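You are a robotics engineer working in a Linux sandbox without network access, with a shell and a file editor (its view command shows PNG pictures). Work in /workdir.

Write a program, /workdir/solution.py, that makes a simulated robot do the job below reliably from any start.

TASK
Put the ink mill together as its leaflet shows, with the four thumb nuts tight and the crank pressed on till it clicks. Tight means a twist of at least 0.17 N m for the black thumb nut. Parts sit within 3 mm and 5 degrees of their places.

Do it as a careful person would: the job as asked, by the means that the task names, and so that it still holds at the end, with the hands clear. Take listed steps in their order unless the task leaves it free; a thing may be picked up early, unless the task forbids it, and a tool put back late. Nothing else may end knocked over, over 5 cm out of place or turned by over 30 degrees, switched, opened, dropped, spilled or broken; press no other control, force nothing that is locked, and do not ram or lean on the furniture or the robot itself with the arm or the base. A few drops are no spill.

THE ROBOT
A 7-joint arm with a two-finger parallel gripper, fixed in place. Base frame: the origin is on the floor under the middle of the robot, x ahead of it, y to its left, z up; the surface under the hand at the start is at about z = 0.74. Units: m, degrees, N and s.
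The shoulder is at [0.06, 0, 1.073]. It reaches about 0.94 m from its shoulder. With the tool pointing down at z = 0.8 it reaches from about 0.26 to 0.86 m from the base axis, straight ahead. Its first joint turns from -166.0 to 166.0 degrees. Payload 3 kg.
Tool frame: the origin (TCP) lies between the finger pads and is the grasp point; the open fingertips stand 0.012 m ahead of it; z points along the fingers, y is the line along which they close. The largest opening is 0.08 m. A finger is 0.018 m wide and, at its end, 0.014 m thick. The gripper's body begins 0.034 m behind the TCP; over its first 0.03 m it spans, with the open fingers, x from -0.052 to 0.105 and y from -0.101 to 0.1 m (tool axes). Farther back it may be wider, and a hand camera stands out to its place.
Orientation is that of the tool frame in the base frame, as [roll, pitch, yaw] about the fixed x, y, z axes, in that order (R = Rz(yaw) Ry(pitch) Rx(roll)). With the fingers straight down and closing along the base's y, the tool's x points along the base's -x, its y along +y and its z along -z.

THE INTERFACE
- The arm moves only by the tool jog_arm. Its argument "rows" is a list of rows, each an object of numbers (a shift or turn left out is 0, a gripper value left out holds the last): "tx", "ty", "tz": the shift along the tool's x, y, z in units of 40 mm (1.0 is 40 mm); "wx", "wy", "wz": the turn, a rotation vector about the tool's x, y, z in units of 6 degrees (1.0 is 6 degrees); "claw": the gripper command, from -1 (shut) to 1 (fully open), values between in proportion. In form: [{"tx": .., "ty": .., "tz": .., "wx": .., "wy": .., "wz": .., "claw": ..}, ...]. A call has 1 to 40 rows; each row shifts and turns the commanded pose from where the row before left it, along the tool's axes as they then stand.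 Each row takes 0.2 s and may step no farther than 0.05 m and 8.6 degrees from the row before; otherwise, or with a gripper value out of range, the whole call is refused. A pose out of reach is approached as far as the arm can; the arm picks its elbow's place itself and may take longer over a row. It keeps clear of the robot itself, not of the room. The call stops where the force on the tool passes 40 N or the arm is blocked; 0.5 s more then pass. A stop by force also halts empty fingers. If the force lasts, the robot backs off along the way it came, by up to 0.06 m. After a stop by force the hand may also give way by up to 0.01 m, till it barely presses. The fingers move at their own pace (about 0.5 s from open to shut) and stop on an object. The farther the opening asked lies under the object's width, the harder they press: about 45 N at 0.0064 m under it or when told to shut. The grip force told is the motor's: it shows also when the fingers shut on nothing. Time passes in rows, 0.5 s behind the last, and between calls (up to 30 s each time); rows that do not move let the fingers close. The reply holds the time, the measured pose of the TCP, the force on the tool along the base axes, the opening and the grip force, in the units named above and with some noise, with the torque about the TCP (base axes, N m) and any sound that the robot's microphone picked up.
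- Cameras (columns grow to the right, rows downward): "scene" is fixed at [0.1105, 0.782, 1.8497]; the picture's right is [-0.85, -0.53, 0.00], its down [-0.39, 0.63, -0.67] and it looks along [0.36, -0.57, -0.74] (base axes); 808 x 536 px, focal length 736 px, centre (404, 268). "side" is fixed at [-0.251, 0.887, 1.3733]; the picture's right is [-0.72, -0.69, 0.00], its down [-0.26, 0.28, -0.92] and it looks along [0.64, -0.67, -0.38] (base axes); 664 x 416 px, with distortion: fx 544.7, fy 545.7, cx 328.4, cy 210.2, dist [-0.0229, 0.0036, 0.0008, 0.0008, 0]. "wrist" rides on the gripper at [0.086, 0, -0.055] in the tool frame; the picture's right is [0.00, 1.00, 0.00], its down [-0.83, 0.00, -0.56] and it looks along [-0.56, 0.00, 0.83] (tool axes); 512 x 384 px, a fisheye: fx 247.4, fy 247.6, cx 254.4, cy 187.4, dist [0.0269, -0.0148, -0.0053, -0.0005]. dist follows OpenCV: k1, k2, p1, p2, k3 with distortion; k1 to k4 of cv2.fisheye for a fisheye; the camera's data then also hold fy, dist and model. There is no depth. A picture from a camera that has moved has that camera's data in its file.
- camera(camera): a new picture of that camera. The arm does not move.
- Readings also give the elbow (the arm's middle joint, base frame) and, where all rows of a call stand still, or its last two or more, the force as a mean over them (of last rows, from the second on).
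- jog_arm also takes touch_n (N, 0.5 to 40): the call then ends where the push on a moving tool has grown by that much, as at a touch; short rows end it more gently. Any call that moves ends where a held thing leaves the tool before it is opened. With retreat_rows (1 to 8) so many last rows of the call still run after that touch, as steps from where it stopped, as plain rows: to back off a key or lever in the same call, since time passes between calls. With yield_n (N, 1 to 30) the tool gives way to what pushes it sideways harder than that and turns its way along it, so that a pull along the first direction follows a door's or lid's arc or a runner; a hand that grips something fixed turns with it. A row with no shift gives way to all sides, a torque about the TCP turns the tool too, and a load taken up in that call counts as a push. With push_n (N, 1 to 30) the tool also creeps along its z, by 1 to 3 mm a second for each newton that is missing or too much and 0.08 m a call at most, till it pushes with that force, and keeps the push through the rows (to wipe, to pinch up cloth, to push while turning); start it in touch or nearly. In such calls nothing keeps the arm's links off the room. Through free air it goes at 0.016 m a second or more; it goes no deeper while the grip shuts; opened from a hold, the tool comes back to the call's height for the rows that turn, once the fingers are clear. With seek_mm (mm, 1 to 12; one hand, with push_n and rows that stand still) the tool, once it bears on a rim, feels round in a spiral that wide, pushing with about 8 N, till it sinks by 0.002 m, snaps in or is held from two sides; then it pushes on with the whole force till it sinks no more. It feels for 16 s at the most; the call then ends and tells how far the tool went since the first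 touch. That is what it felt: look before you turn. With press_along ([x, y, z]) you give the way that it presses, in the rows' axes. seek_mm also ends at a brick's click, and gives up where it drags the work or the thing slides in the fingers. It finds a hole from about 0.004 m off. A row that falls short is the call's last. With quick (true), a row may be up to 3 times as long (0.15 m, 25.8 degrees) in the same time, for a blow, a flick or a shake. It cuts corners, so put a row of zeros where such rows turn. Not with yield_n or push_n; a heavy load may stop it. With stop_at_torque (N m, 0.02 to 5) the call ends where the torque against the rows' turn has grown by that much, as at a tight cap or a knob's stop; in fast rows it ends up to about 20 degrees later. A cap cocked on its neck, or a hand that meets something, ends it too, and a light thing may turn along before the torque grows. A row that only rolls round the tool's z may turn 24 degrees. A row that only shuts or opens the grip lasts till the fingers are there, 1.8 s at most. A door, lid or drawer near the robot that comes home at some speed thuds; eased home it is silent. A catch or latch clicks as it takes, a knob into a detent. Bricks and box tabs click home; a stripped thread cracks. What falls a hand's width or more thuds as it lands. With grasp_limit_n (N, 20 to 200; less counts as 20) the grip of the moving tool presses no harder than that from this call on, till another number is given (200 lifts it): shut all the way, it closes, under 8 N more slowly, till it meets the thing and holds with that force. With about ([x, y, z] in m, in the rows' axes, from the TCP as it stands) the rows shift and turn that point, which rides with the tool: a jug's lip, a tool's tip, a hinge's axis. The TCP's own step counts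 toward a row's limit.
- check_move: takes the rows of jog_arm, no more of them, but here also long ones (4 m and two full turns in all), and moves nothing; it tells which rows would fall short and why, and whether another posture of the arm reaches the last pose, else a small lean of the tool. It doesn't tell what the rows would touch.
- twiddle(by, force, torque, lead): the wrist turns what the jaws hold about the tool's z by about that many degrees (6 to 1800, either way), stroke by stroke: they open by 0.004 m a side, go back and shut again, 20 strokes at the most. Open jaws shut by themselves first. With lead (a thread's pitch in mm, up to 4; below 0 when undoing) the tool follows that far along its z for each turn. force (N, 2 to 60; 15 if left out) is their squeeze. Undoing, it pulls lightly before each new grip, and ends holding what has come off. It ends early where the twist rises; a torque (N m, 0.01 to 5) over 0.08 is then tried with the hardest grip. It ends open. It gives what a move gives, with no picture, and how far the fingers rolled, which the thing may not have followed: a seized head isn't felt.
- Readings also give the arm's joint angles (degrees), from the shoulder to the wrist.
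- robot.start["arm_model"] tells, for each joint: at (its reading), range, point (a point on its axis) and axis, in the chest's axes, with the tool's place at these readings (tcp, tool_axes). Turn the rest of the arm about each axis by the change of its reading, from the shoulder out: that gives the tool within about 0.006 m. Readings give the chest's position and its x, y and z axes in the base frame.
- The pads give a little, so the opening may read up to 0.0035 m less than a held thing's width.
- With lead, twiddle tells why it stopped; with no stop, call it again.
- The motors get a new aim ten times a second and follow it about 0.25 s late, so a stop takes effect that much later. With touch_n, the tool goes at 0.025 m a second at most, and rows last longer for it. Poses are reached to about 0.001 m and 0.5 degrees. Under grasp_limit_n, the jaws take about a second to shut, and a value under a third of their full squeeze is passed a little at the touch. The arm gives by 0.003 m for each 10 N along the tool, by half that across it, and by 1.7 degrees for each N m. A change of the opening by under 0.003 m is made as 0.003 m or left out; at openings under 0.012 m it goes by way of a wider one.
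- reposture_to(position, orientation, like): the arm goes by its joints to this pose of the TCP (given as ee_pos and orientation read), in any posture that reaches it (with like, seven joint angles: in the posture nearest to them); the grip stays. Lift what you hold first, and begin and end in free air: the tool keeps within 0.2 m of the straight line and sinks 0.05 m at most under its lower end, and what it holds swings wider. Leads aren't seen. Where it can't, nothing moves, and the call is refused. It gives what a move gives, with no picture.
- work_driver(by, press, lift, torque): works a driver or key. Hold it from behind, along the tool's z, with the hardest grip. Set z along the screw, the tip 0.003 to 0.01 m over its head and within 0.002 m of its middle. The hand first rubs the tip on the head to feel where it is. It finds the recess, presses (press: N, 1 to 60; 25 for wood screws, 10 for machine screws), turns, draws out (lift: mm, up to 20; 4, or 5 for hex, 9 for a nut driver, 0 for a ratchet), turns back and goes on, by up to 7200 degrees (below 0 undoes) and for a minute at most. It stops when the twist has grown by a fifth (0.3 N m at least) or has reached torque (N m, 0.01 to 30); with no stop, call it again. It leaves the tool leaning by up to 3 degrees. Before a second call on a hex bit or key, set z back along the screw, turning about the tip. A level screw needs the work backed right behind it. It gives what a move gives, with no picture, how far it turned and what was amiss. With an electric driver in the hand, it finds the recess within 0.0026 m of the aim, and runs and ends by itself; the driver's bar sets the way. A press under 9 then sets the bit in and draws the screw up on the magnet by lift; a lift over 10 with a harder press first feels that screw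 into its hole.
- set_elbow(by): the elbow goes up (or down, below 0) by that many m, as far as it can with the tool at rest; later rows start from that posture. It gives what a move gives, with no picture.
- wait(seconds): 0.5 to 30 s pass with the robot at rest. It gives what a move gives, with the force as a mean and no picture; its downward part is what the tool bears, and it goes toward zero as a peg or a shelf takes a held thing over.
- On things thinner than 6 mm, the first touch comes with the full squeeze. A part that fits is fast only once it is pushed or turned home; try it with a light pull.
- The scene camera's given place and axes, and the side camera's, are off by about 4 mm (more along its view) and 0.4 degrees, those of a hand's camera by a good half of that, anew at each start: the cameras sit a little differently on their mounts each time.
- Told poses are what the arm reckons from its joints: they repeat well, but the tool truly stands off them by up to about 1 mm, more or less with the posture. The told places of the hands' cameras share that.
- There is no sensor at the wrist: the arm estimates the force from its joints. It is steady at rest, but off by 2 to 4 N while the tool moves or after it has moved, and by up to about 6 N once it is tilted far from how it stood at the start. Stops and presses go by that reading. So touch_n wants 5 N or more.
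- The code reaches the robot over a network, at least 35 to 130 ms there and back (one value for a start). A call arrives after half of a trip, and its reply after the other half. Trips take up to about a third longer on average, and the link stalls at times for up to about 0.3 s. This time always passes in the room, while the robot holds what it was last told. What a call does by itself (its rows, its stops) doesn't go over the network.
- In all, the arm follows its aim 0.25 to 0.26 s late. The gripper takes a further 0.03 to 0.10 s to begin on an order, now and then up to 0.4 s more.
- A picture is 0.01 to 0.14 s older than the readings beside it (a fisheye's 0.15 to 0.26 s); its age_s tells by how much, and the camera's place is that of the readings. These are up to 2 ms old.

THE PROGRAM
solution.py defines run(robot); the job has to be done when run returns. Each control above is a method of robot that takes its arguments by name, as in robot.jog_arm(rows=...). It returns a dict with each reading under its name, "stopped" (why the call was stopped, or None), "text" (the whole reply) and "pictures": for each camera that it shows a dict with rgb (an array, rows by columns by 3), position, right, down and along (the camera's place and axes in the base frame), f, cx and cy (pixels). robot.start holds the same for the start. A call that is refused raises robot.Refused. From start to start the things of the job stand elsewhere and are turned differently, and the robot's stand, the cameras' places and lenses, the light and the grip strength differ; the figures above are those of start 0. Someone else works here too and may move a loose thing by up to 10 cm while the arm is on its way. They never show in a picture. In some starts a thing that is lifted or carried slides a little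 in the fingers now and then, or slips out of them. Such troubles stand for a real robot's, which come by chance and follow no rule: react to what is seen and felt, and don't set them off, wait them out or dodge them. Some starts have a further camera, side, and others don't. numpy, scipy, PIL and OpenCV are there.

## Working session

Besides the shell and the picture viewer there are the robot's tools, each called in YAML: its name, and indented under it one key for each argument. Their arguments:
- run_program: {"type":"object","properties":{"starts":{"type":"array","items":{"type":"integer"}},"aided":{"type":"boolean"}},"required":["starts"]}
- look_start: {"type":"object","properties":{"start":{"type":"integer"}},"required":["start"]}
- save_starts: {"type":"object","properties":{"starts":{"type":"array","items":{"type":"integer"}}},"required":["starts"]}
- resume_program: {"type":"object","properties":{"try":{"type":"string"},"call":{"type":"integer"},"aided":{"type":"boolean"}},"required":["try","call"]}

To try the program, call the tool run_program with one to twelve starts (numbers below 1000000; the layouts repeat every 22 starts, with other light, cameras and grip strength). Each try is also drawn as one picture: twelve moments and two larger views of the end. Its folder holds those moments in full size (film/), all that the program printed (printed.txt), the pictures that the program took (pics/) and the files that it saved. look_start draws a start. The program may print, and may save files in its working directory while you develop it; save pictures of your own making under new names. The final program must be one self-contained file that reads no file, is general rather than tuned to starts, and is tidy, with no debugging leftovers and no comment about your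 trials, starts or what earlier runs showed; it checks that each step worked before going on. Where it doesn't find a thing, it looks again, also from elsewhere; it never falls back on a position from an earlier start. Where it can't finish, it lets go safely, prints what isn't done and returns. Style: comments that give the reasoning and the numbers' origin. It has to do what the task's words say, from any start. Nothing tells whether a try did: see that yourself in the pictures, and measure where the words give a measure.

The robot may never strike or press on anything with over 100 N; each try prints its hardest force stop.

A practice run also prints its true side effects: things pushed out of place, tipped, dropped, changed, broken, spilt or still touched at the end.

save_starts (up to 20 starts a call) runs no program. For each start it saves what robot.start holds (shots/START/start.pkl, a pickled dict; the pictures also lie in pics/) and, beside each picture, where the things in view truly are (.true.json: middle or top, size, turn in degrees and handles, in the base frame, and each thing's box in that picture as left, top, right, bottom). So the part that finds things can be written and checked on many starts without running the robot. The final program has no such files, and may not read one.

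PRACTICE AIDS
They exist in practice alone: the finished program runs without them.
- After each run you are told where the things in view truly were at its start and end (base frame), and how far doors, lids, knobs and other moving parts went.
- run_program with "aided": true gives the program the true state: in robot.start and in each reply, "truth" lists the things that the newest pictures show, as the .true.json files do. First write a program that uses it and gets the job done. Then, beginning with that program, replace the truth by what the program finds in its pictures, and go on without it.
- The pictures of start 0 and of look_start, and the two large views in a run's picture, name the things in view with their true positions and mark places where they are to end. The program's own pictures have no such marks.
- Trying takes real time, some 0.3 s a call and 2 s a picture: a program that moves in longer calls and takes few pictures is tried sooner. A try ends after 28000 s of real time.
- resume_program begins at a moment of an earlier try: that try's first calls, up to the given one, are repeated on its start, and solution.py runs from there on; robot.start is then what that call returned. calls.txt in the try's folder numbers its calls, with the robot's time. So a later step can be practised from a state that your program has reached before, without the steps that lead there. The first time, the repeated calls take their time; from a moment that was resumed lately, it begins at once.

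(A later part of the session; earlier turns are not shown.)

run_program:
  starts: [89,90,91,92,93,95,96,97,98,99,106,107]

```text
start 89: the program ran to its end; ended at 1442 s after 881 calls; force stops 0; side effects: none; picture: runs/032_start89/film.png
truly, at the start (base frame, m): blue catch dish middle [0.586, -0.327, 0.748], turned -108.0 degrees; brass bearing block middle [0.764, 0.345, 0.751], turned -3.0 degrees; brass bearing block middle [0.571, -0.169, 0.751], turned 139.0 degrees; brass bearing block middle [0.589, 0.049, 0.751], turned 119.0 degrees; brass bearing block middle [0.71, -0.179, 0.751], turned -44.0 degrees; brass bearing block middle [0.855, 0.04, 0.751], turned -168.0 degrees; brass bearing block middle [0.711, 0.081, 0.751], turned 91.0 degrees; white roller middle [0.724, -0.295, 0.764], turned -170.0 degrees; white roller middle [0.847, -0.275, 0.764], turned -170.0 degrees; grey drive roller middle [0.784, -0.293, 0.764], turned 9.0 degrees; cap bar middle [0.448, 0.292, 0.751], turned 9.0 degrees; cap bar middle [0.591, -0.06, 0.751], turned -16.0 degrees; copper hopper middle [0.866, 0.253, 0.758], turned 129.0 degrees; red gear guard middle [0.785, -0.45, 0.777], turned -113.0 degrees; black thumb nut middle [0.458, 0.121, 0.748], turned -157.0 degrees; black thumb nut middle [0.666, 0.356, 0.748], turned -89.0 degrees
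truly, at the end (base frame, m): blue catch dish middle [0.68, -0.07, 0.76], turned -90.0 degrees; brass bearing block middle [0.754, -0.016, 0.797], turned 90.0 degrees; brass bearing block middle [0.754, -0.124, 0.797], turned 90.0 degrees; brass bearing block middle [0.717, -0.124, 0.797], turned 90.0 degrees; brass bearing block middle [0.68, -0.016, 0.797], turned 90.0 degrees; brass bearing block middle [0.68, -0.124, 0.797], turned -90.0 degrees; white roller middle [0.754, -0.062, 0.802], turned -180.0 degrees; white roller middle [0.68, -0.064, 0.802], turned 180.0 degrees; grey drive roller middle [0.716, -0.069, 0.802], turned 180.0 degrees; cap bar middle [0.716, -0.123, 0.819], turned -90.0 degrees; cap bar middle [0.718, -0.016, 0.819], turned 90.0 degrees; copper hopper middle [0.735, -0.069, 0.839], turned 89.0 degrees; red gear guard middle [0.717, 0.008, 0.789], turned -90.0 degrees; black thumb nut middle [0.651, -0.124, 0.829], turned 53.0 degrees; black thumb nut middle [0.651, -0.016, 0.829], turned 18.0 degrees; black thumb nut middle [0.783, -0.124, 0.829], turned -8.0 degrees

start 90: the program ran to its end; ended at 1402 s after 856 calls; force stops 0; side effects: none; picture: runs/032_start90/film.png
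truly, at the start (base frame, m): blue catch dish middle [0.518, -0.132, 0.748], turned -166.0 degrees; brass bearing block middle [0.533, 0.005, 0.751], turned 39.0 degrees; brass bearing block middle [0.629, 0.434, 0.751], turned -175.0 degrees; brass bearing block middle [0.649, 0.498, 0.751], turned 91.0 degrees; brass bearing block middle [0.653, 0.254, 0.751], turned 59.0 degrees; brass bearing block middle [0.699, 0.292, 0.751], turned -78.0 degrees; brass bearing block middle [0.513, 0.247, 0.751], turned -177.0 degrees; white roller middle [0.673, -0.132, 0.764], turned -170.0 degrees; white roller middle [0.796, -0.112, 0.764], turned -170.0 degrees; grey drive roller middle [0.733, -0.13, 0.764], turned 9.0 degrees; cap bar middle [0.391, 0.273, 0.751], turned 43.0 degrees; cap bar middle [0.814, 0.396, 0.751], turned 141.0 degrees; copper hopper middle [0.788, 0.126, 0.758], turned 76.0 degrees; red gear guard middle [0.713, -0.245, 0.777], turned -88.0 degrees; black thumb nut middle [0.581, 0.37, 0.748], turned 64.0 degrees; black thumb nut middle [0.614, 0.208, 0.748], turned 11.0 degrees
truly, at the end (base frame, m): blue catch dish middle [0.63, 0.08, 0.76], turned -88.0 degrees; brass bearing block middle [0.704, 0.134, 0.797], turned 90.0 degrees; brass bearing block middle [0.63, 0.134, 0.797], turned -90.0 degrees; brass bearing block middle [0.667, 0.134, 0.797], turned -90.0 degrees; brass bearing block middle [0.667, 0.026, 0.797], turned -90.0 degrees; brass bearing block middle [0.704, 0.026, 0.797], turned -90.0 degrees; brass bearing block middle [0.63, 0.026, 0.797], turned -90.0 degrees; white roller middle [0.704, 0.088, 0.802], turned -180.0 degrees; white roller middle [0.63, 0.087, 0.802], turned 180.0 degrees; grey drive roller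 middle [0.666, 0.08, 0.802], turned 180.0 degrees; cap bar middle [0.666, 0.027, 0.819], turned 90.0 degrees; cap bar middle [0.667, 0.134, 0.819], turned -90.0 degrees; copper hopper middle [0.685, 0.08, 0.839], turned -91.0 degrees; red gear guard middle [0.667, 0.158, 0.789], turned -90.0 degrees; black thumb nut middle [0.601, 0.026, 0.829], turned -120.0 degrees; black thumb nut middle [0.601, 0.134, 0.829], turned -173.0 degrees

start 91: the program ran to its end; ended at 1263 s after 719 calls; force stops 0; side effects: none; picture: runs/032_start91/film.png
truly, at the start (base frame, m): blue catch dish middle [0.432, -0.414, 0.748], turned -43.0 degrees; brass bearing block middle [0.533, 0.023, 0.751], turned 41.0 degrees; brass bearing block middle [0.666, 0.084, 0.751], turned -31.0 degrees; brass bearing block middle [0.486, 0.181, 0.751], turned -54.0 degrees; brass bearing block middle [0.548, -0.199, 0.751], turned 159.0 degrees; brass bearing block middle [0.713, -0.267, 0.751], turned -72.0 degrees; brass bearing block middle [0.589, 0.231, 0.751], turned -137.0 degrees; white roller middle [0.6, -0.361, 0.764], turned 159.0 degrees; white roller middle [0.715, -0.406, 0.764], turned 159.0 degrees; grey drive roller middle [0.652, -0.39, 0.764], turned -22.0 degrees; cap bar middle [0.493, -0.191, 0.751], turned 166.0 degrees; cap bar middle [0.759, 0.032, 0.751], turned -2.0 degrees; copper hopper middle [0.47, -0.059, 0.758], turned -19.0 degrees; red gear guard middle [0.69, -0.559, 0.777], turned -123.0 degrees; black thumb nut middle [0.736, 0.193, 0.748], turned 130.0 degrees; black thumb nut middle [0.608, 0.036, 0.748], turned -3.0 degrees
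truly, at the end (base frame, m): blue catch dish middle [0.63, -0.17, 0.76], turned 90.0 degrees; brass bearing block middle [0.667, -0.224, 0.797], turned 90.0 degrees; brass bearing block middle [0.63, -0.224, 0.797], turned -90.0 degrees; brass bearing block middle [0.704, -0.224, 0.797], turned -90.0 degrees; brass bearing block middle [0.667, -0.116, 0.797], turned 90.0 degrees; brass bearing block middle [0.704, -0.116, 0.797], turned -90.0 degrees; white roller middle [0.63, -0.163, 0.802], turned -180.0 degrees; white roller middle [0.704, -0.162, 0.802], turned -180.0 degrees; grey drive roller middle [0.666, -0.17, 0.802], turned 180.0 degrees; cap bar middle [0.667, -0.116, 0.819], turned 91.0 degrees; cap bar middle [0.667, -0.224, 0.819], turned -90.0 degrees; copper hopper middle [0.685, -0.169, 0.839], turned -90.0 degrees; red gear guard middle [0.667, -0.092, 0.789], turned -90.0 degrees; black thumb nut middle [0.733, -0.224, 0.829], turned -88.0 degrees; black thumb nut middle [0.733, -0.116, 0.829], turned -162.0 degrees; black thumb nut middle [0.601, -0.116, 0.829], turned -120.0 degrees

start 92: the program ran to its end; ended at 1350 s after 906 calls; force stops 0; side effects: none; picture: runs/032_start92/film.png
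truly, at the start (base frame, m): blue catch dish middle [0.456, -0.443, 0.748], turned 36.0 degrees; brass bearing block middle [0.589, -0.031, 0.751], turned 171.0 degrees; brass bearing block middle [0.774, -0.134, 0.751], turned -164.0 degrees; brass bearing block middle [0.661, 0.01, 0.751], turned -63.0 degrees; brass bearing block middle [0.574, -0.386, 0.751], turned -19.0 degrees; brass bearing block middle [0.785, 0.01, 0.751], turned 134.0 degrees; brass bearing block middle [0.38, 0.004, 0.751], turned -87.0 degrees; white roller middle [0.65, -0.404, 0.764], turned -159.0 degrees; white roller middle [0.766, -0.361, 0.764], turned -159.0 degrees; grey drive roller middle [0.708, -0.39, 0.764], turned 20.0 degrees; cap bar middle [0.61, 0.284, 0.751], turned -91.0 degrees; cap bar middle [0.643, 0.174, 0.751], turned 153.0 degrees; copper hopper middle [0.88, 0.159, 0.758], turned -104.0 degrees; red gear guard middle [0.646, -0.525, 0.777], turned -98.0 degrees; black thumb nut middle [0.478, -0.11, 0.748], turned -84.0 degrees; black thumb nut middle [0.61, 0.02, 0.748], turned 133.0 degrees
truly, at the end (base frame, m): blue catch dish middle [0.629, -0.169, 0.76], turned 90.0 degrees; brass bearing block middle [0.704, -0.116, 0.797], turned -90.0 degrees; brass bearing block middle [0.63, -0.116, 0.797], turned -90.0 degrees; brass bearing block middle [0.704, -0.224, 0.797], turned -90.0 degrees; brass bearing block middle [0.667, -0.224, 0.797], turned -90.0 degrees; brass bearing block middle [0.667, -0.116, 0.797], turned 90.0 degrees; brass bearing block middle [0.63, -0.224, 0.797], turned 90.0 degrees; white roller middle [0.705, -0.161, 0.802], turned -180.0 degrees; white roller middle [0.63, -0.163, 0.802], turned -180.0 degrees; grey drive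 roller middle [0.667, -0.169, 0.802], turned -180.0 degrees; cap bar middle [0.667, -0.116, 0.819], turned -89.0 degrees; cap bar middle [0.667, -0.224, 0.819], turned 90.0 degrees; copper hopper middle [0.686, -0.17, 0.839], turned 90.0 degrees; red gear guard middle [0.667, -0.092, 0.79], turned -90.0 degrees; black thumb nut middle [0.733, -0.116, 0.829], turned -55.0 degrees; black thumb nut middle [0.733, -0.224, 0.829], turned 156.0 degrees

start 93: the program ran to its end; ended at 1335 s after 890 calls; force stops 1, the hardest at 40 N; side effects: none; picture: runs/032_start93/film.png
truly, at the start (base frame, m): blue catch dish middle [0.542, -0.292, 0.748], turned -4.0 degrees; brass bearing block middle [0.565, -0.198, 0.751], turned -151.0 degrees; brass bearing block middle [0.597, 0.235, 0.751], turned 80.0 degrees; brass bearing block middle [0.504, -0.133, 0.751], turned -60.0 degrees; brass bearing block middle [0.578, 0.027, 0.751], turned 159.0 degrees; brass bearing block middle [0.702, 0.013, 0.751], turned 123.0 degrees; brass bearing block middle [0.57, 0.17, 0.751], turned -167.0 degrees; white roller middle [0.682, -0.331, 0.764], turned -178.0 degrees; white roller middle [0.806, -0.327, 0.764], turned -178.0 degrees; grey drive roller middle [0.741, -0.337, 0.764], turned 2.0 degrees; cap bar middle [0.77, -0.083, 0.751], turned 4.0 degrees; cap bar middle [0.633, 0.081, 0.751], turned 1.0 degrees; copper hopper middle [0.797, 0.133, 0.758], turned -94.0 degrees; red gear guard middle [0.715, -0.459, 0.777], turned -84.0 degrees; black thumb nut middle [0.683, 0.288, 0.748], turned -115.0 degrees; black thumb nut middle [0.487, -0.183, 0.748], turned 126.0 degrees
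truly, at the end (base frame, m): blue catch dish middle [0.63, -0.12, 0.76], turned -90.0 degrees; brass bearing block middle [0.63, -0.066, 0.797], turned -89.0 degrees; brass bearing block middle [0.704, -0.174, 0.797], turned 90.0 degrees; brass bearing block middle [0.63, -0.174, 0.797], turned -90.0 degrees; brass bearing block middle [0.667, -0.174, 0.797], turned 90.0 degrees; brass bearing block middle [0.667, -0.066, 0.797], turned 90.0 degrees; brass bearing block middle [0.704, -0.066, 0.797], turned 90.0 degrees; white roller middle [0.704, -0.112, 0.802], turned -180.0 degrees; white roller middle [0.63, -0.114, 0.802], turned 180.0 degrees; grey drive roller middle [0.667, -0.12, 0.802], turned 180.0 degrees; cap bar middle [0.667, -0.067, 0.819], turned 90.0 degrees; cap bar middle [0.667, -0.173, 0.819], turned -90.0 degrees; copper hopper middle [0.686, -0.12, 0.839], turned 90.0 degrees; red gear guard middle [0.667, -0.042, 0.789], turned -90.0 degrees; black thumb nut middle [0.601, -0.066, 0.829], turned 86.0 degrees; black thumb nut middle [0.601, -0.174, 0.829], turned 92.0 degrees

start 95: the program ran to its end; ended at 1382 s after 858 calls; force stops 0; side effects: none; picture: runs/032_start95/film.png
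truly, at the start (base frame, m): blue catch dish middle [0.822, -0.019, 0.748], turned -61.0 degrees; brass bearing block middle [0.825, 0.375, 0.751], turned 106.0 degrees; brass bearing block middle [0.515, 0.468, 0.751], turned -44.0 degrees; brass bearing block middle [0.355, 0.491, 0.751], turned -106.0 degrees; brass bearing block middle [0.342, 0.596, 0.751], turned 48.0 degrees; brass bearing block middle [0.754, 0.455, 0.751], turned -43.0 degrees; brass bearing block middle [0.344, 0.422, 0.751], turned 138.0 degrees; white roller middle [0.773, 0.174, 0.764], turned -135.0 degrees; white roller middle [0.861, 0.261, 0.764], turned -135.0 degrees; grey drive roller middle [0.821, 0.21, 0.764], turned 44.0 degrees; cap bar middle [0.48, 0.409, 0.751], turned -155.0 degrees; cap bar middle [0.652, 0.515, 0.751], turned -100.0 degrees; copper hopper middle [0.518, 0.613, 0.758], turned -44.0 degrees; red gear guard middle [0.927, 0.096, 0.777], turned -70.0 degrees; black thumb nut middle [0.193, 0.525, 0.748], turned -3.0 degrees; black thumb nut middle [0.48, 0.551, 0.748], turned 144.0 degrees
truly, at the end (base frame, m): blue catch dish middle [0.637, 0.325, 0.76], turned -45.0 degrees; brass bearing block middle [0.598, 0.363, 0.797], turned -45.0 degrees; brass bearing block middle [0.726, 0.339, 0.797], turned 135.0 degrees; brass bearing block middle [0.625, 0.389, 0.797], turned -45.0 degrees; brass bearing block middle [0.675, 0.287, 0.797], turned -45.0 degrees; brass bearing block middle [0.65, 0.416, 0.797], turned 135.0 degrees; brass bearing block middle [0.701, 0.313, 0.797], turned -45.0 degrees; white roller middle [0.684, 0.383, 0.802], turned -135.0 degrees; white roller middle [0.632, 0.33, 0.802], turned -135.0 degrees; grey drive roller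 middle [0.663, 0.351, 0.802], turned -135.0 degrees; cap bar middle [0.7, 0.313, 0.819], turned 135.0 degrees; cap bar middle [0.625, 0.389, 0.819], turned 135.0 degrees; copper hopper middle [0.675, 0.364, 0.839], turned -46.0 degrees; red gear guard middle [0.607, 0.407, 0.789], turned -45.0 degrees; black thumb nut middle [0.671, 0.436, 0.829], turned -97.0 degrees; black thumb nut middle [0.747, 0.36, 0.829], turned 120.0 degrees

start 96: the program ran to its end; ended at 1209 s after 727 calls; force stops 0; side effects: none; picture: runs/032_start96/film.png
truly, at the start (base frame, m): blue catch dish middle [0.461, -0.481, 0.748], turned 0.0 degrees; brass bearing block middle [0.532, -0.285, 0.751], turned -18.0 degrees; brass bearing block middle [0.671, 0.161, 0.751], turned 152.0 degrees; brass bearing block middle [0.483, -0.006, 0.751], turned 1.0 degrees; brass bearing block middle [0.798, -0.202, 0.751], turned 71.0 degrees; brass bearing block middle [0.69, 0.057, 0.751], turned 139.0 degrees; brass bearing block middle [0.43, 0.004, 0.751], turned -156.0 degrees; white roller middle [0.644, -0.446, 0.764], turned -150.0 degrees; white roller middle [0.752, -0.384, 0.764], turned -150.0 degrees; grey drive roller middle [0.7, -0.423, 0.764], turned 29.0 degrees; cap bar middle [0.563, -0.139, 0.751], turned -19.0 degrees; cap bar middle [0.727, -0.005, 0.751], turned 0.0 degrees; copper hopper middle [0.774, -0.039, 0.758], turned -90.0 degrees; red gear guard middle [0.704, -0.59, 0.777], turned -108.0 degrees; black thumb nut middle [0.409, -0.281, 0.748], turned -97.0 degrees; black thumb nut middle [0.573, 0.022, 0.748], turned -111.0 degrees
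truly, at the end (base frame, m): blue catch dish middle [0.63, -0.22, 0.76], turned 90.0 degrees; brass bearing block middle [0.704, -0.166, 0.797], turned 90.0 degrees; brass bearing block middle [0.63, -0.274, 0.797], turned 89.0 degrees; brass bearing block middle [0.667, -0.274, 0.797], turned -90.0 degrees; brass bearing block middle [0.63, -0.166, 0.797], turned 89.0 degrees; brass bearing block middle [0.667, -0.166, 0.797], turned 90.0 degrees; brass bearing block middle [0.704, -0.274, 0.797], turned 90.0 degrees; white roller middle [0.63, -0.213, 0.802], turned 179.0 degrees; white roller middle [0.704, -0.212, 0.802], turned -180.0 degrees; grey drive roller middle [0.667, -0.22, 0.802], turned -180.0 degrees; cap bar middle [0.666, -0.166, 0.819], turned -90.0 degrees; cap bar middle [0.668, -0.273, 0.819], turned -90.0 degrees; copper hopper middle [0.685, -0.22, 0.839], turned -90.0 degrees; red gear guard middle [0.667, -0.142, 0.79], turned -90.0 degrees; black thumb nut middle [0.601, -0.274, 0.829], turned 139.0 degrees; black thumb nut middle [0.733, -0.274, 0.829], turned -83.0 degrees

start 97: the program ran to its end; ended at 1252 s after 762 calls; force stops 0; side effects: none; picture: runs/032_start97/film.png
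truly, at the start (base frame, m): blue catch dish middle [0.476, -0.098, 0.748], turned -36.0 degrees; brass bearing block middle [0.544, 0.024, 0.751], turned -90.0 degrees; brass bearing block middle [0.591, 0.286, 0.751], turned 28.0 degrees; brass bearing block middle [0.707, 0.133, 0.751], turned -165.0 degrees; brass bearing block middle [0.515, 0.222, 0.751], turned -120.0 degrees; brass bearing block middle [0.721, 0.376, 0.751], turned 72.0 degrees; brass bearing block middle [0.797, 0.194, 0.751], turned 167.0 degrees; white roller middle [0.602, -0.228, 0.764], turned 168.0 degrees; white roller middle [0.723, -0.254, 0.764], turned 168.0 degrees; grey drive roller middle [0.658, -0.248, 0.764], turned -13.0 degrees; cap bar middle [0.343, 0.085, 0.751], turned -61.0 degrees; cap bar middle [0.64, 0.208, 0.751], turned -10.0 degrees; copper hopper middle [0.84, 0.307, 0.758], turned 102.0 degrees; red gear guard middle [0.743, -0.389, 0.777], turned -64.0 degrees; black thumb nut middle [0.52, 0.065, 0.748], turned 160.0 degrees; black thumb nut middle [0.495, 0.266, 0.748], turned -79.0 degrees
truly, at the end (base frame, m): blue catch dish middle [0.629, -0.02, 0.76], turned 90.0 degrees; brass bearing block middle [0.667, 0.034, 0.797], turned -90.0 degrees; brass bearing block middle [0.667, -0.074, 0.797], turned -90.0 degrees; brass bearing block middle [0.704, 0.034, 0.797], turned -90.0 degrees; brass bearing block middle [0.63, -0.074, 0.797], turned -90.0 degrees; brass bearing block middle [0.704, -0.074, 0.797], turned -90.0 degrees; brass bearing block middle [0.63, 0.034, 0.797], turned -90.0 degrees; white roller middle [0.63, -0.013, 0.802], turned -180.0 degrees; white roller middle [0.704, -0.011, 0.802], turned -180.0 degrees; grey drive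 roller middle [0.667, -0.019, 0.802], turned 180.0 degrees; cap bar middle [0.668, 0.035, 0.819], turned -90.0 degrees; cap bar middle [0.667, -0.073, 0.819], turned -90.0 degrees; copper hopper middle [0.685, -0.02, 0.839], turned 90.0 degrees; red gear guard middle [0.667, 0.058, 0.79], turned -90.0 degrees; black thumb nut middle [0.601, 0.034, 0.829], turned 178.0 degrees; black thumb nut middle [0.733, 0.034, 0.829], turned 65.0 degrees

start 98: the program ran to its end; ended at 1328 s after 863 calls; force stops 8, the hardest at 55 N; side effects: none; picture: runs/032_start98/film.png
truly, at the start (base frame, m): blue catch dish middle [0.381, 0.287, 0.748], turned -178.0 degrees; brass bearing block middle [0.517, 0.361, 0.751], turned 105.0 degrees; brass bearing block middle [0.31, 0.836, 0.751], turned -62.0 degrees; brass bearing block middle [0.264, 0.553, 0.751], turned -25.0 degrees; brass bearing block middle [0.32, 0.495, 0.751], turned 125.0 degrees; brass bearing block middle [0.292, 0.372, 0.751], turned -58.0 degrees; brass bearing block middle [0.162, 0.711, 0.751], turned -58.0 degrees; white roller middle [0.62, 0.391, 0.764], turned -124.0 degrees; white roller middle [0.691, 0.493, 0.764], turned -124.0 degrees; grey drive roller middle [0.66, 0.435, 0.764], turned 55.0 degrees; cap bar middle [0.294, 0.642, 0.751], turned -46.0 degrees; cap bar middle [0.12, 0.802, 0.751], turned 150.0 degrees; copper hopper middle [0.489, 0.697, 0.758], turned -44.0 degrees; red gear guard middle [0.83, 0.411, 0.777], turned -24.0 degrees; black thumb nut middle [0.18, 0.647, 0.748], turned 26.0 degrees; black thumb nut middle [0.348, 0.744, 0.748], turned -131.0 degrees
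truly, at the end (base frame, m): blue catch dish middle [0.46, 0.503, 0.76], turned -46.0 degrees; brass bearing block middle [0.447, 0.566, 0.797], turned 135.0 degrees; brass bearing block middle [0.421, 0.54, 0.797], turned 135.0 degrees; brass bearing block middle [0.524, 0.49, 0.797], turned 135.0 degrees; brass bearing block middle [0.473, 0.593, 0.797], turned -45.0 degrees; brass bearing block middle [0.55, 0.516, 0.797], turned 135.0 degrees; brass bearing block middle [0.498, 0.464, 0.797], turned 135.0 degrees; white roller middle [0.506, 0.56, 0.802], turned -135.0 degrees; white roller middle [0.454, 0.506, 0.802], turned -135.0 degrees; grey drive roller middle [0.485, 0.528, 0.802], turned -135.0 degrees; cap bar middle [0.524, 0.49, 0.819], turned -45.0 degrees; cap bar middle [0.447, 0.566, 0.819], turned 136.0 degrees; copper hopper middle [0.499, 0.541, 0.839], turned -45.0 degrees; red gear guard middle [0.43, 0.583, 0.79], turned -45.0 degrees; black thumb nut middle [0.477, 0.443, 0.83], turned 83.0 degrees; black thumb nut middle [0.401, 0.52, 0.829], turned 144.0 degrees

start 99: the program ran to its end; ended at 1376 s after 856 calls; force stops 0; side effects: none; picture: runs/032_start99/film.png
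truly, at the start (base frame, m): blue catch dish middle [0.481, -0.565, 0.748], turned -145.0 degrees; brass bearing block middle [0.578, -0.318, 0.751], turned 104.0 degrees; brass bearing block middle [0.586, 0.021, 0.751], turned 95.0 degrees; brass bearing block middle [0.639, 0.149, 0.751], turned 69.0 degrees; brass bearing block middle [0.709, 0.165, 0.751], turned 130.0 degrees; brass bearing block middle [0.804, -0.227, 0.751], turned 132.0 degrees; brass bearing block middle [0.482, -0.014, 0.751], turned 178.0 degrees; white roller middle [0.641, -0.432, 0.764], turned -178.0 degrees; white roller middle [0.765, -0.429, 0.764], turned -178.0 degrees; grey drive roller middle [0.701, -0.438, 0.764], turned 1.0 degrees; cap bar middle [0.409, 0.124, 0.751], turned 55.0 degrees; cap bar middle [0.835, 0.11, 0.751], turned 178.0 degrees; copper hopper middle [0.778, -0.089, 0.758], turned -72.0 degrees; red gear guard middle [0.749, -0.563, 0.777], turned -86.0 degrees; black thumb nut middle [0.651, -0.017, 0.748], turned 168.0 degrees; black thumb nut middle [0.704, 0.063, 0.748], turned -70.0 degrees
truly, at the end (base frame, m): blue catch dish middle [0.63, -0.219, 0.76], turned 90.0 degrees; brass bearing block middle [0.667, -0.166, 0.797], turned 90.0 degrees; brass bearing block middle [0.667, -0.274, 0.797], turned -90.0 degrees; brass bearing block middle [0.63, -0.274, 0.797], turned 90.0 degrees; brass bearing block middle [0.704, -0.166, 0.797], turned 90.0 degrees; brass bearing block middle [0.63, -0.166, 0.797], turned 90.0 degrees; brass bearing block middle [0.704, -0.274, 0.797], turned 90.0 degrees; white roller middle [0.705, -0.212, 0.802], turned -180.0 degrees; white roller middle [0.631, -0.213, 0.802], turned 180.0 degrees; grey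 drive roller middle [0.667, -0.219, 0.802], turned -180.0 degrees; cap bar middle [0.667, -0.166, 0.819], turned 90.0 degrees; cap bar middle [0.668, -0.273, 0.819], turned 90.0 degrees; copper hopper middle [0.686, -0.22, 0.839], turned -90.0 degrees; red gear guard middle [0.667, -0.142, 0.789], turned -90.0 degrees; black thumb nut middle [0.601, -0.274, 0.829], turned 6.0 degrees; black thumb nut middle [0.733, -0.166, 0.829], turned -52.0 degrees

start 106: the program ran to its end; ended at 1393 s after 835 calls; force stops 0; side effects: none; picture: runs/032_start106/film.png
truly, at the start (base frame, m): blue catch dish middle [0.628, -0.673, 0.748], turned -45.0 degrees; brass bearing block middle [0.62, 0.054, 0.751], turned -46.0 degrees; brass bearing block middle [0.648, 0.106, 0.751], turned -48.0 degrees; brass bearing block middle [0.843, 0.124, 0.751], turned 110.0 degrees; brass bearing block middle [0.365, -0.098, 0.751], turned 67.0 degrees; brass bearing block middle [0.671, -0.001, 0.751], turned 168.0 degrees; brass bearing block middle [0.571, 0.176, 0.751], turned 23.0 degrees; white roller middle [0.601, -0.395, 0.764], turned 159.0 degrees; white roller middle [0.717, -0.44, 0.764], turned 159.0 degrees; grey drive roller middle [0.654, -0.424, 0.764], turned -22.0 degrees; cap bar middle [0.446, -0.306, 0.751], turned 126.0 degrees; cap bar middle [0.569, -0.017, 0.751], turned -176.0 degrees; copper hopper middle [0.741, -0.015, 0.758], turned -89.0 degrees; red gear guard middle [0.74, -0.549, 0.777], turned -96.0 degrees; black thumb nut middle [0.629, -0.072, 0.748], turned 149.0 degrees; black thumb nut middle [0.402, -0.026, 0.748], turned 35.0 degrees
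truly, at the end (base frame, m): blue catch dish middle [0.63, -0.219, 0.76], turned -90.0 degrees; brass bearing block middle [0.704, -0.165, 0.797], turned -90.0 degrees; brass bearing block middle [0.63, -0.274, 0.797], turned -90.0 degrees; brass bearing block middle [0.63, -0.165, 0.797], turned 90.0 degrees; brass bearing block middle [0.667, -0.274, 0.797], turned 90.0 degrees; brass bearing block middle [0.667, -0.165, 0.797], turned 90.0 degrees; brass bearing block middle [0.704, -0.274, 0.797], turned -90.0 degrees; white roller middle [0.63, -0.212, 0.802], turned 180.0 degrees; white roller middle [0.705, -0.211, 0.802], turned -180.0 degrees; grey drive roller middle [0.667, -0.22, 0.802], turned 180.0 degrees; cap bar middle [0.667, -0.166, 0.819], turned 91.0 degrees; cap bar middle [0.667, -0.273, 0.819], turned -90.0 degrees; copper hopper middle [0.685, -0.219, 0.839], turned -90.0 degrees; red gear guard middle [0.667, -0.142, 0.79], turned -90.0 degrees; black thumb nut middle [0.733, -0.274, 0.829], turned -164.0 degrees; black thumb nut middle [0.601, -0.274, 0.829], turned -38.0 degrees

start 107: the program ran to its end; ended at 1442 s after 887 calls; force stops 1, the hardest at 40 N; side effects: none; picture: runs/032_start107/film.png
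truly, at the start (base frame, m): blue catch dish middle [0.382, 0.352, 0.748], turned -115.0 degrees; brass bearing block middle [0.527, 0.275, 0.751], turned -3.0 degrees; brass bearing block middle [0.51, 0.316, 0.751], turned -24.0 degrees; brass bearing block middle [0.302, 0.549, 0.751], turned 53.0 degrees; brass bearing block middle [0.344, 0.568, 0.751], turned -83.0 degrees; brass bearing block middle [0.299, 0.467, 0.751], turned -41.0 degrees; brass bearing block middle [0.327, 0.722, 0.751], turned -115.0 degrees; white roller middle [0.714, 0.3, 0.764], turned -127.0 degrees; white roller middle [0.79, 0.398, 0.764], turned -127.0 degrees; grey drive roller middle [0.756, 0.342, 0.764], turned 52.0 degrees; cap bar middle [0.395, 0.592, 0.751], turned 42.0 degrees; cap bar middle [0.246, 0.682, 0.751], turned -121.0 degrees; copper hopper middle [0.474, 0.707, 0.758], turned 114.0 degrees; red gear guard middle [0.799, 0.172, 0.777], turned -39.0 degrees; black thumb nut middle [0.378, 0.455, 0.748], turned 166.0 degrees; black thumb nut middle [0.351, 0.807, 0.748], turned -1.0 degrees
truly, at the end (base frame, m): blue catch dish middle [0.53, 0.431, 0.76], turned 135.0 degrees; brass bearing block middle [0.595, 0.42, 0.797], turned -45.0 degrees; brass bearing block middle [0.492, 0.469, 0.797], turned 135.0 degrees; brass bearing block middle [0.518, 0.496, 0.797], turned -45.0 degrees; brass bearing block middle [0.568, 0.393, 0.797], turned 135.0 degrees; brass bearing block middle [0.621, 0.445, 0.797], turned -45.0 degrees; brass bearing block middle [0.544, 0.522, 0.797], turned 135.0 degrees; white roller middle [0.577, 0.489, 0.802], turned -135.0 degrees; white roller middle [0.525, 0.436, 0.802], turned -135.0 degrees; grey drive roller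 middle [0.556, 0.457, 0.802], turned -135.0 degrees; cap bar middle [0.595, 0.419, 0.819], turned 136.0 degrees; cap bar middle [0.518, 0.495, 0.819], turned -45.0 degrees; copper hopper middle [0.57, 0.47, 0.839], turned -45.0 degrees; red gear guard middle [0.501, 0.512, 0.789], turned -45.0 degrees; black thumb nut middle [0.548, 0.373, 0.829], turned 176.0 degrees; black thumb nut middle [0.472, 0.449, 0.829], turned 157.0 degrees
```

```bash
cd /workdir/dev; python rep.py 032 | cut -c1-150 | grep -E "^==|TROUBLE|PROUD|stopped in|MISS" | grep -v snap | head -70; grep -n -E "force on the tool passe|stopped.*force|blocked" ../runs/032_start98/log.txt | grep -v touch_n | sed -E 's/ e=.*\] / /' | cut -c1-260 | head -20
```

```text
== 032_start89 step 18 calls 881 t 1442.1  cal0.815 12:0.06 12:0.31 13:0.33 14:0.03 14:0.26 15:-0.01 15:0.33 
   2/63 MISS it isn't where it was
   2/69 TROUBLE it isn't where it was
== 032_start90 step 18 calls 856 t 1402.1  cal0.722 12:0.21 13:0.13 13:0.29 14:0.14 14:0.24 15:0.23 
   2/61 MISS it isn't where it was
   2/67 TROUBLE it isn't where it was
== 032_start91 step 18 calls 719 t 1262.8  cal0.675 12:0.27 13:0.24 14:0.23 15:0.20 
   1/48: heard: thud / stopped in row 5: the held thing left the tool
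   1/48 MISS it slipped out of the fingers
   1/54 TROUBLE it slipped out of the fingers
== 032_start92 step 18 calls 906 t 1349.8  cal0.833 12:0.15 12:0.26 13:0.21 14:0.08 14:0.22 15:0.21 
== 032_start93 step 18 calls 890 t 1334.9  cal0.733 12:0.31 13:0.21 14:0.04 14:0.22 15:0.22 
   10/210: stopped in row 1: the force on the tool passed its limit at 40 N (the readings are from after the stop)
== 032_start95 step 18 calls 858 t 1382.2  cal0.823 12:0.19 13:0.19 14:0.27 15:0.23 
   3/81: stopped in row 5: the held thing left the tool
   3/82 MISS it slipped out of the fingers
   3/88 TROUBLE it slipped out of the fingers
== 032_start96 step 18 calls 727 t 1209.2  cal0.684 12:0.18 13:0.19 14:0.20 15:0.25 
   17/678 TROUBLE it has slid in the fingers
   17/684 TROUBLE it doesn't go in
== 032_start97 step 18 calls 762 t 1251.6  cal0.701 12:0.35 13:0.28 14:0.25 15:0.15 15:0.24 
   11/226 seated 0.71 3.83 (0.6 0.965) [0.1 0.5 3.8 | 0.0 0.4 -0.0] PROUD
== 032_start98 step 18 calls 863 t 1328.2  cal0.655 12:0.06 12:0.34 13:0.18 14:0.23 15:0.11 15:0.18 
   12/304: stopped in row 12: the held thing left the tool
   12/306: stopped in row 5: the force on the tool passed its limit at 55 N (the readings are from after the stop)
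   12/355: stopped in row 1: the force on the tool passed its limit at 40 N (the readings are from after the stop)
   12/396: stopped in row 2: the force on the tool passed its limit at 45 N (the readings are from after the stop)
   12/402: stopped in row 2: the force on the tool passed its limit at 54 N (the readings are from after the stop)
   12/406: stopped in row 2: the force on the tool passed its limit at 43 N (the readings are from after the stop)
   12/410: stopped in row 2: the force on the tool passed its limit at 51 N (the readings are from after the stop)
   12/414: stopped in row 2: the force on the tool passed its limit at 46 N (the readings are from after the stop)
   12/415: stopped in row 1: the held thing left the tool
   12/416: stopped in row 3: the force on the tool passed its limit at 40 N (the readings are from after the stop)
== 032_start99 step 18 calls 856 t 1376.0  cal0.785 12:0.24 13:0.23 14:0.26 15:0.26 
   17/828 TROUBLE it doesn't go in
== 032_start106 step 18 calls 835 t 1392.8  cal0.697 12:0.20 13:-0.02 13:0.26 14:0.27 15:0.31 
   4/125: stopped in row 4: the held thing left the tool
   4/126 MISS it slipped out of the fingers
   4/132 TROUBLE it slipped out of the fingers
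== 032_start107 step 18 calls 887 t 1441.6  cal0.726 12:0.28 13:0.19 14:0.24 15:0.00 15:0.03 15:0.20 
   3/92: stopped in row 4: the held thing left the tool
   3/93 MISS it slipped out of the fingers
   3/99 TROUBLE it slipped out of the fingers
545:306 jog_arm ((rows 5)) t=580.1 p=[0.4517, 0.4522, 0.8342] F=[-3.9, -4.5, -2.6] M=[0.32, -0.05, -0.15] w=0.0295 g=0.1 stops so far: 1, the hardest at 55 N / stopped in row 5: the force on the tool passed its limit at 55 N (the readings are from after the st
596:355 jog_arm ((rows 1)) t=621.8 p=[0.4769, 0.4449, 0.8341] F=[-0.9, -2.5, -2.4] M=[0.16, -0.09, -0.1] w=0.0295 g=0.0 / stops so far: 2, the hardest at 55 N / stopped in row 1: the force on the tool passed its limit at 40 N (the readings are from after the s
638:396 jog_arm ((rows 2)) t=656.2 p=[0.4701, 0.4451, 0.8334] F=[-6.3, -6.1, 1.9] M=[0.66, -0.01, 0.03] w=0.0227 g=30.9 stops so far: 3, the hardest at 55 N / stopped in row 2: the force on the tool passed its limit at 45 N (the readings are from after the sto
644:402 jog_arm ((rows 2)) t=661.2 p=[0.4689, 0.4476, 0.8338] F=[-1.9, -3.0, -2.3] M=[0.67, 0.15, 0.02] w=0.0227 g=30.9 stops so far: 4, the hardest at 55 N / stopped in row 2: the force on the tool passed its limit at 54 N (the readings are from after the sto
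648:406 jog_arm ((rows 2)) t=664.7 p=[0.4685, 0.4494, 0.8338] F=[-4.3, -2.7, -1.1] M=[0.73, 0.07, 0.08] w=0.0227 g=31.4 stops so far: 5, the hardest at 55 N / stopped in row 2: the force on the tool passed its limit at 43 N (the readings are from after the sto
652:410 jog_arm ((rows 2)) t=668.1 p=[0.4684, 0.4521, 0.8339] F=[-2.1, -0.2, -1.2] M=[0.38, -0.14, -0.05] w=0.0209 g=31.4 stops so far: 6, the hardest at 55 N / stopped in row 2: the force on the tool passed its limit at 51 N (the readings are from after the s
656:414 jog_arm ((rows 2)) t=671.5 p=[0.4683, 0.4541, 0.8344] F=[0.6, -2.1, -2.2] M=[0.46, 0.14, -0.02] w=0.0202 g=31.0 stops so far: 7, the hardest at 55 N / stopped in row 2: the force on the tool passed its limit at 46 N (the readings are from after the sto
658:416 jog_arm ((rows 3)) t=674.3 p=[0.4612, 0.4566, 0.8347] F=[-4.6, 0.6, 0.0] M=[0.37, -0.17, -0.06] w=0.0 g=24.7 stops so far: 8, the hardest at 55 N / stopped in row 3: the force on the tool passed its limit at 40 N (the readings are from after the stop);
```

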